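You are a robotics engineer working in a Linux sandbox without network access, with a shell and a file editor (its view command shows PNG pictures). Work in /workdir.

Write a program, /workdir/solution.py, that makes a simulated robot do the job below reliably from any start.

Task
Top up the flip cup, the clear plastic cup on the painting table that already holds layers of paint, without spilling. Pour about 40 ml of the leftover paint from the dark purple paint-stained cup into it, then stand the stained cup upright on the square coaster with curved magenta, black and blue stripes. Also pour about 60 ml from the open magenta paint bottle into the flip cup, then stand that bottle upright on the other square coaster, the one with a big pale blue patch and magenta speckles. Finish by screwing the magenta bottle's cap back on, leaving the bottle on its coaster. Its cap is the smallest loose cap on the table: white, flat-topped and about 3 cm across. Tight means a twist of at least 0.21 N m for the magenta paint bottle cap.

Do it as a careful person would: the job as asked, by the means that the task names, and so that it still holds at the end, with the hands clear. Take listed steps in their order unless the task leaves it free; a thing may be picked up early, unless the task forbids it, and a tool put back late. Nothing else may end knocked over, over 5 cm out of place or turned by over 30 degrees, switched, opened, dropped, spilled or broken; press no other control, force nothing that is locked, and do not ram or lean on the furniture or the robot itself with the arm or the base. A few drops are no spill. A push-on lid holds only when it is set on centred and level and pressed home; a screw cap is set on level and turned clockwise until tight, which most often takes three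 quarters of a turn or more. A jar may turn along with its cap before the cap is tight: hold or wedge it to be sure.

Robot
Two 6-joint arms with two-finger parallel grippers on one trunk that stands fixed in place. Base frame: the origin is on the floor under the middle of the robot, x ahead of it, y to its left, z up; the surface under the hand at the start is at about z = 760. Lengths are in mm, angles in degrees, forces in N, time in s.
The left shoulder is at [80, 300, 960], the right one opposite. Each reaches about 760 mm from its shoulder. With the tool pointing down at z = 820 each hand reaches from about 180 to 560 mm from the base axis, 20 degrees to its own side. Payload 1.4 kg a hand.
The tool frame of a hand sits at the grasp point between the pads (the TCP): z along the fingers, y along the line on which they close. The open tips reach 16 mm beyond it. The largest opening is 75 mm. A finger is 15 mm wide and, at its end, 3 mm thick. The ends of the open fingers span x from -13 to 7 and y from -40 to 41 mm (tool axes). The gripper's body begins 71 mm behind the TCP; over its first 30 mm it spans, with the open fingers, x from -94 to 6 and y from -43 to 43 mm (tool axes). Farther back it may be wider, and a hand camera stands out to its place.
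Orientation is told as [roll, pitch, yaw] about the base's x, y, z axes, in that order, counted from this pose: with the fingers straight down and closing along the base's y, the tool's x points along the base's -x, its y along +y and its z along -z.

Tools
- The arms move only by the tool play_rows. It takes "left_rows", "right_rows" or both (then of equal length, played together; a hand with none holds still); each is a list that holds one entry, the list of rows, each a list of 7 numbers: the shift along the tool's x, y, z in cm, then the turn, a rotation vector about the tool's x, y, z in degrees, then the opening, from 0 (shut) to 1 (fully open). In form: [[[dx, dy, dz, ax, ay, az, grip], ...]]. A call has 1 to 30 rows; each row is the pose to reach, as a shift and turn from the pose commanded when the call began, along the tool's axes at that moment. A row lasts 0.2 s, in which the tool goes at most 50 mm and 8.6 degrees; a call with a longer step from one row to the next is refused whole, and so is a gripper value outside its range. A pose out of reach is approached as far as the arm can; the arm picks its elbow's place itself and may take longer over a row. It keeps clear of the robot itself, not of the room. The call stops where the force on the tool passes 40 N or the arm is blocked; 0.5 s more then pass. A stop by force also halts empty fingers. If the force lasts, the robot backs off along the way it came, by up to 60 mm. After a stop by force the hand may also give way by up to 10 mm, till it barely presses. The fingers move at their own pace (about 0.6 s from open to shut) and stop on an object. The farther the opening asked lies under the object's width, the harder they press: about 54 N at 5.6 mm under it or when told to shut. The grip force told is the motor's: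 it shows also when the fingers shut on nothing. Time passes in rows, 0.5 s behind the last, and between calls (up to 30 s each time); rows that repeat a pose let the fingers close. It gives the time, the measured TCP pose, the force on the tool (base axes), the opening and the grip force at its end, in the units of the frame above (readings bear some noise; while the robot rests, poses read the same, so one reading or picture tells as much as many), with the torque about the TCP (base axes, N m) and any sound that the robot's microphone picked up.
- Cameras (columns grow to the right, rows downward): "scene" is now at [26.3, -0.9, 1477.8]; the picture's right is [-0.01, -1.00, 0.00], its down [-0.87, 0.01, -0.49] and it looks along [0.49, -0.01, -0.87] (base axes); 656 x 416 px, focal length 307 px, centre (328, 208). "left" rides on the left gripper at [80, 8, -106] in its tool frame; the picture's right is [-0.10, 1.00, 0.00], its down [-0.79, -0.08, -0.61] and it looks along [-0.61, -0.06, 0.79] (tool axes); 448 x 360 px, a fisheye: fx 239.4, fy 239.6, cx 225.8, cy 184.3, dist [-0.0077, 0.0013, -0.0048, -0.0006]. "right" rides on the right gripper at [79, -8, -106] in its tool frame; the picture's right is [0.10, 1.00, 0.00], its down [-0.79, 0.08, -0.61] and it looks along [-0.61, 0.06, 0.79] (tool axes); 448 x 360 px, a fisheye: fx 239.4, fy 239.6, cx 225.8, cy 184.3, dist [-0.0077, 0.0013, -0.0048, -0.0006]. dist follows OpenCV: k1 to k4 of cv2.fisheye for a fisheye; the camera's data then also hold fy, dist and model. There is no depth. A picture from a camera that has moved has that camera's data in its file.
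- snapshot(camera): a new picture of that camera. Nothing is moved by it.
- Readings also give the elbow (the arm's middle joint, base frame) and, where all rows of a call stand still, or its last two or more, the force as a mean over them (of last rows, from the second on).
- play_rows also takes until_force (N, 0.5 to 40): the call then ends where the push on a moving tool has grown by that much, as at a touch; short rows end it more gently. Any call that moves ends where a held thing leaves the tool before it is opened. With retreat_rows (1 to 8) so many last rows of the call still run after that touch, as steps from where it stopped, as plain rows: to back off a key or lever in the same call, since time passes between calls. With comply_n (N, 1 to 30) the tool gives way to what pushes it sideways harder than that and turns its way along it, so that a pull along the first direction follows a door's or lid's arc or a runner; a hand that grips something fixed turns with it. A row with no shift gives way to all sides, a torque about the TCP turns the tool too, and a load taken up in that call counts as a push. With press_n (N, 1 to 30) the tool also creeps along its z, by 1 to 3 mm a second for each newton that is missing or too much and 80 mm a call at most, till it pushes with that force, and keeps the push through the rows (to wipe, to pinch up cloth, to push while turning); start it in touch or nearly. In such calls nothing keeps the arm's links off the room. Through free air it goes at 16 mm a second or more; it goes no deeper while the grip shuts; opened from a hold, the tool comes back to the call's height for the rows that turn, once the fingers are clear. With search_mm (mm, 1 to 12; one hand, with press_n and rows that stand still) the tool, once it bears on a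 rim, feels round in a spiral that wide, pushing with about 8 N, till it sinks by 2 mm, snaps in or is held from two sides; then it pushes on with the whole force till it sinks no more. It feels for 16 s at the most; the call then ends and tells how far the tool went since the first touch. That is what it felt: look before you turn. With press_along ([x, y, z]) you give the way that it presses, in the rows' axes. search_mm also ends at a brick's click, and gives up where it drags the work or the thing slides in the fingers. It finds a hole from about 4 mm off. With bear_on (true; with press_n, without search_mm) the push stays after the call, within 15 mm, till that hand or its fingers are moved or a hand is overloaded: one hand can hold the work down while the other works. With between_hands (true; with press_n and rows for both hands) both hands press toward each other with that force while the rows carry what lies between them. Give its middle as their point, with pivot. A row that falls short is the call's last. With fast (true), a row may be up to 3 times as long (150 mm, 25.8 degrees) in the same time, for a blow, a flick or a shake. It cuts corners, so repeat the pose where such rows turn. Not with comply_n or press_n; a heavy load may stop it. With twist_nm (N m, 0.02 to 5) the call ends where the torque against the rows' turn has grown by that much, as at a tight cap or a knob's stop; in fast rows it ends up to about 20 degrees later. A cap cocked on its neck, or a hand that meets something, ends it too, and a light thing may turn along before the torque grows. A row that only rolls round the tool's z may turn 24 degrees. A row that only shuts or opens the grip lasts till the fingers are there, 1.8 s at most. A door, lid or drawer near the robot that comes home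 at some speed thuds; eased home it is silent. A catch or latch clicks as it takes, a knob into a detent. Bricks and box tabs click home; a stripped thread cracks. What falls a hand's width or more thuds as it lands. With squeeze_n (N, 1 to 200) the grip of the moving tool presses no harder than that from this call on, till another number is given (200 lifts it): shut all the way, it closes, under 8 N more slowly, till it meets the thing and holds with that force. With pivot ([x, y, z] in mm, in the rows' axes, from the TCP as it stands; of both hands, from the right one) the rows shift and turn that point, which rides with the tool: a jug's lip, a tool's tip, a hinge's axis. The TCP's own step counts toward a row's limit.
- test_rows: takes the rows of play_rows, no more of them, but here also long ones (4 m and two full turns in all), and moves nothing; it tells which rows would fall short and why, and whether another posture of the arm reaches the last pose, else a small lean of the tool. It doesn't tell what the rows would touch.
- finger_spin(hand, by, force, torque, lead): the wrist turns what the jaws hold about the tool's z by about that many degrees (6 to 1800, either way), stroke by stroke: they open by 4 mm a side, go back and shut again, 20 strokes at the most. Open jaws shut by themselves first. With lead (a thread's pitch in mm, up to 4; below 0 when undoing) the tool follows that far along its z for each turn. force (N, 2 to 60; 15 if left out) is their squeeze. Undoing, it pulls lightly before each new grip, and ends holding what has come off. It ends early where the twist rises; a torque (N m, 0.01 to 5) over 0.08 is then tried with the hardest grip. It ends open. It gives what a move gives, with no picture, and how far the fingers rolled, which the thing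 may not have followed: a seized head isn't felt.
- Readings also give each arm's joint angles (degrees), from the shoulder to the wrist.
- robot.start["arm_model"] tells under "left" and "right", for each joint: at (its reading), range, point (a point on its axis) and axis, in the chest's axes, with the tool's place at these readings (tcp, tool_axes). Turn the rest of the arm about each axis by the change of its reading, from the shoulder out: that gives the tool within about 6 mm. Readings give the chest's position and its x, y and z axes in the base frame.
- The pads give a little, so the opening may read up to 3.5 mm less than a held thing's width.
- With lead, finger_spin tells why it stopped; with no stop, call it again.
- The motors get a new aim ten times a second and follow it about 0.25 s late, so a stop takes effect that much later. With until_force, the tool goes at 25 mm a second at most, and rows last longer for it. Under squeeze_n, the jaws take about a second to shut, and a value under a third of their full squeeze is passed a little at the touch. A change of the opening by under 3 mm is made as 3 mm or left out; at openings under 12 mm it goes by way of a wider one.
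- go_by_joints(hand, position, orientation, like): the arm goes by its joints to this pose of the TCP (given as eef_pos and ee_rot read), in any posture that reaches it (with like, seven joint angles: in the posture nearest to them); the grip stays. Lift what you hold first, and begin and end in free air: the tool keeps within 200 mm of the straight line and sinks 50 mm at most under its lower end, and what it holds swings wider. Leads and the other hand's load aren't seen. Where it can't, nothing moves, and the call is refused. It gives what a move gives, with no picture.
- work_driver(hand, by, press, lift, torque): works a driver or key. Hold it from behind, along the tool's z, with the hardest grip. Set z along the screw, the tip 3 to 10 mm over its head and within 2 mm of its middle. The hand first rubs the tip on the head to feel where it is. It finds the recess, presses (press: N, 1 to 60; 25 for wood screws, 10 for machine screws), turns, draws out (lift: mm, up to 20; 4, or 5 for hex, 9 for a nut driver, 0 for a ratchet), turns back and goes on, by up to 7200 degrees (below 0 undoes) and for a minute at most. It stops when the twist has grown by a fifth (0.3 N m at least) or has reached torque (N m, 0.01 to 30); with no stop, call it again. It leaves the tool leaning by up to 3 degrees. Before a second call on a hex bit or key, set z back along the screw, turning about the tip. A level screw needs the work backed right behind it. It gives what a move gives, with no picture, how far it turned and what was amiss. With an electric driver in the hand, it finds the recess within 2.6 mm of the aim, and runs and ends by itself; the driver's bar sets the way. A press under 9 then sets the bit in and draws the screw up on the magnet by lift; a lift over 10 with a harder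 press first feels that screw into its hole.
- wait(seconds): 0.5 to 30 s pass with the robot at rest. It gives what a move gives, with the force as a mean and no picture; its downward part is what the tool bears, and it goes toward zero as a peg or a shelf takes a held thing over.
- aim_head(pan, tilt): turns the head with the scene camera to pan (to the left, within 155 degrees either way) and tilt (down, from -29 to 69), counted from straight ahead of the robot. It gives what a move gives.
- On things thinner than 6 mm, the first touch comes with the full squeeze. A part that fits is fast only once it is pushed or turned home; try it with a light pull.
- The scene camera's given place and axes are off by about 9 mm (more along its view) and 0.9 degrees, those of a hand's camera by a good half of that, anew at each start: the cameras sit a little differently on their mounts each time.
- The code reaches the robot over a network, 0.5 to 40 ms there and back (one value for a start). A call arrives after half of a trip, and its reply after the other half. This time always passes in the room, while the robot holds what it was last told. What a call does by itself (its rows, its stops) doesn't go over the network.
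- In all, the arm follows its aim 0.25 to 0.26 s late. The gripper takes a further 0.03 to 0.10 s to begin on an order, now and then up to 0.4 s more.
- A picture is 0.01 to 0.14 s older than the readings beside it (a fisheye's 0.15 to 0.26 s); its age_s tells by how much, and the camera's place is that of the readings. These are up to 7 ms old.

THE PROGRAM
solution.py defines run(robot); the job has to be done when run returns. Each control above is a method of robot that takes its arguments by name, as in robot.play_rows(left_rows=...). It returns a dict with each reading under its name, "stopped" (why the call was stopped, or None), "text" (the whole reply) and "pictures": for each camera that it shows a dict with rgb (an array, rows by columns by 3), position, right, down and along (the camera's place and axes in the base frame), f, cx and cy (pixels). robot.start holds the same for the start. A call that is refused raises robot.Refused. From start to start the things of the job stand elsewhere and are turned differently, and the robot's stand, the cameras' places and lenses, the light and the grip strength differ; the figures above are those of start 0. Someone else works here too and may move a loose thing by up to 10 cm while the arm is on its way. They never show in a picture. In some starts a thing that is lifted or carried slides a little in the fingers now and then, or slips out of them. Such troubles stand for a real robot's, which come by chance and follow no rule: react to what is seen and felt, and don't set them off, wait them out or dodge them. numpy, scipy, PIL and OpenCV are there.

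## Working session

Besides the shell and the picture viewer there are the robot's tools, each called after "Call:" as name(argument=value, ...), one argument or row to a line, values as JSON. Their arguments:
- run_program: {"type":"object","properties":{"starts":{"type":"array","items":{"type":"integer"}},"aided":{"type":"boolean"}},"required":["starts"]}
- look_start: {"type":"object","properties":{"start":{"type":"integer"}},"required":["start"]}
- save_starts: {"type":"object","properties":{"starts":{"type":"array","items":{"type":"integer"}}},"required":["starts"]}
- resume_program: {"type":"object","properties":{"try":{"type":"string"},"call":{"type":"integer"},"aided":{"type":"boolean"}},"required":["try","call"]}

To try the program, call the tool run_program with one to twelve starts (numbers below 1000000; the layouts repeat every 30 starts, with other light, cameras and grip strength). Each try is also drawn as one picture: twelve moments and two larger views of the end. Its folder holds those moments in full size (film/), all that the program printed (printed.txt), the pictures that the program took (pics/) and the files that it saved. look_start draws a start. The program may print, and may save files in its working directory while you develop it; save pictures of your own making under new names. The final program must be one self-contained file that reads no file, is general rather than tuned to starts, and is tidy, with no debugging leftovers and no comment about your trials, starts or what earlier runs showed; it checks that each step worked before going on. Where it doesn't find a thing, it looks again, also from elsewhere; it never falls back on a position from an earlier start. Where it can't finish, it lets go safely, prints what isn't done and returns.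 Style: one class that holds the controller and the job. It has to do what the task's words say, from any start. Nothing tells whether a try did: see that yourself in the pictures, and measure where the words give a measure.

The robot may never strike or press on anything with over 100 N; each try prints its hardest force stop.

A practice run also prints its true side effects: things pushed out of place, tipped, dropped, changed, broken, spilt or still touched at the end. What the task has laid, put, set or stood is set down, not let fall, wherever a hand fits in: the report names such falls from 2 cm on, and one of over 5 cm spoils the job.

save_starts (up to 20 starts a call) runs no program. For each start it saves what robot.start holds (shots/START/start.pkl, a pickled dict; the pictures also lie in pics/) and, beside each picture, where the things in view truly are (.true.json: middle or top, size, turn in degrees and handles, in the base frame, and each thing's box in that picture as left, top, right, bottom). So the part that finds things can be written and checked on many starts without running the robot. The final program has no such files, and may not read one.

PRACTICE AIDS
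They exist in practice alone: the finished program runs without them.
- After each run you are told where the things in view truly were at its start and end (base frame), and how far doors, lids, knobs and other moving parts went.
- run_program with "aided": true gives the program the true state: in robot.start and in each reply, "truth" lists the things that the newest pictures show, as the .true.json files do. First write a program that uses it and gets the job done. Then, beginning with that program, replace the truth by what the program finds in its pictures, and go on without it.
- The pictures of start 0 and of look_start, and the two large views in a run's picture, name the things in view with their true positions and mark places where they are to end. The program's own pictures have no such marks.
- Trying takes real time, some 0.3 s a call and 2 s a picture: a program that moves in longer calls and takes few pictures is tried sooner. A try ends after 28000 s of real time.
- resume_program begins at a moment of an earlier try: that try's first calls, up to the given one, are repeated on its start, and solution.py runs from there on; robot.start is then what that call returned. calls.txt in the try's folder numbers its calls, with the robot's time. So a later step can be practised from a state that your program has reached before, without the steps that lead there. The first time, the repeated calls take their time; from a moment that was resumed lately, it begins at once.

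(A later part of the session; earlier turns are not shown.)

View /workdir/view/a.png

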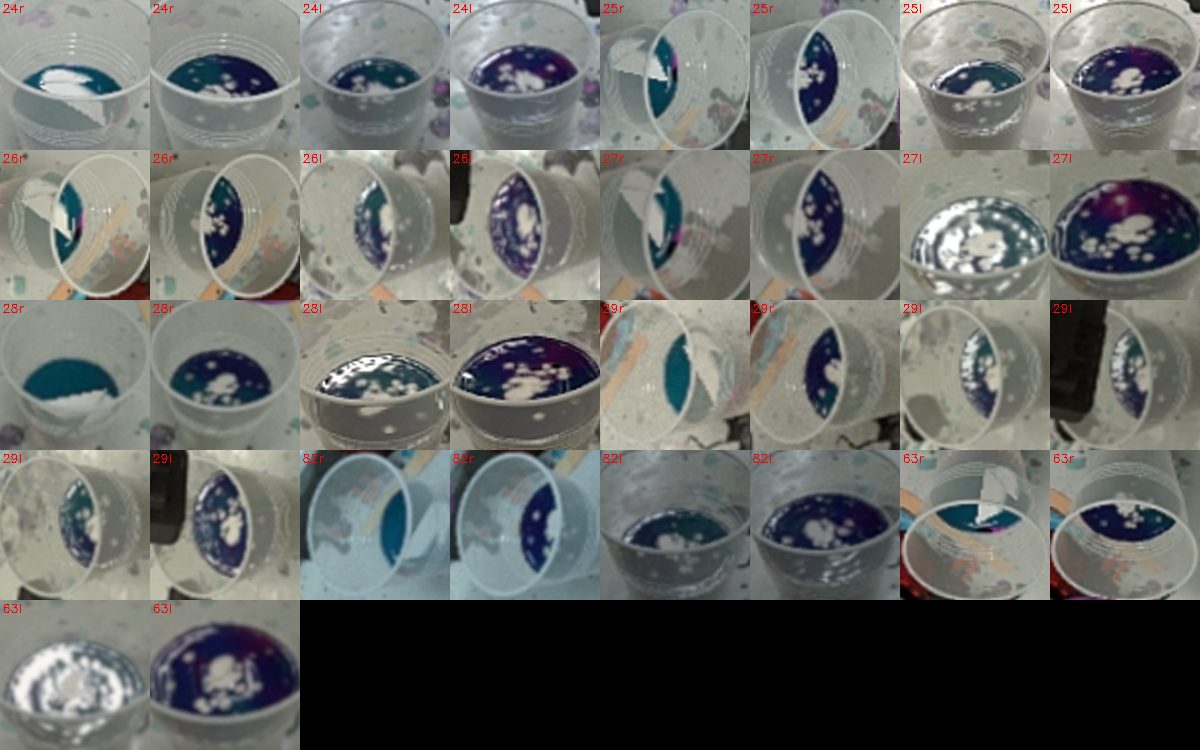

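```bash
cd /workdir && cmp solution.py dev/final_v2.py && echo same && python3 -c "import ast;t=ast.parse(open('solution.py').read());print([ (type(n).__name__,getattr(n,'name','')) for n in t.body if isinstance(n,(ast.ClassDef,ast.FunctionDef))])" && wc -l solution.py && grep -nE "open\(|pickle|truth|imwrite|imread|np\.load|np\.save" solution.py; grep -niE "#.*(trial|start [0-9]|earlier run|debug)" solution.py; echo checked
```

```text
same
[('FunctionDef', 'turn'), ('FunctionDef', 'turn_vector'), ('FunctionDef', 'turn_onto'), ('FunctionDef', 'heading'), ('FunctionDef', 'azimuth_of'), ('FunctionDef', 'ring'), ('FunctionDef', 'attitude'), ('FunctionDef', 'skeleton'), ('FunctionDef', 'forward'), ('FunctionDef', 'inverse'), ('FunctionDef', 'joint_margin'), ('FunctionDef', 'straight'), ('FunctionDef', 'to_pixels'), ('FunctionDef', 'project'), ('FunctionDef', 'to_rays'), ('FunctionDef', 'on_table'), ('FunctionDef', 'sample'), ('FunctionDef', 'hide'), ('FunctionDef', 'blur'), ('FunctionDef', 'texture'), ('FunctionDef', 'match_cloth'), ('FunctionDef', 'hand_spheres'), ('FunctionDef', 'arm_spheres'), ('FunctionDef', 'skin'), ('FunctionDef', 'slipped'), ('FunctionDef', 'distance_to'), ('FunctionDef', 'edge_field'), ('FunctionDef', 'edge_match'), ('FunctionDef', 'flanks'), ('FunctionDef', 'around'), ('FunctionDef', 'outline'), ('FunctionDef', 'paint_map'), ('FunctionDef', 'likeness'), ('FunctionDef', 'joint_likeness'), ('FunctionDef', 'held_likeness'), ('FunctionDef', 'upright'), ('FunctionDef', 'grid_around'), ('FunctionDef', 'search_round'), ('FunctionDef', 'search_coaster'), ('FunctionDef', 'search_mouth'), ('FunctionDef', 'fit_pose'), ('FunctionDef', 'search_slip'), ('FunctionDef', 'make_gauge'), ('FunctionDef', 'detail'), ('FunctionDef', 'track_creep'), ('FunctionDef', 'paint_level'),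 ('FunctionDef', 'follow_pattern'), ('ClassDef', 'PaintJob'), ('FunctionDef', 'run')]
1807 solution.py
checked
```

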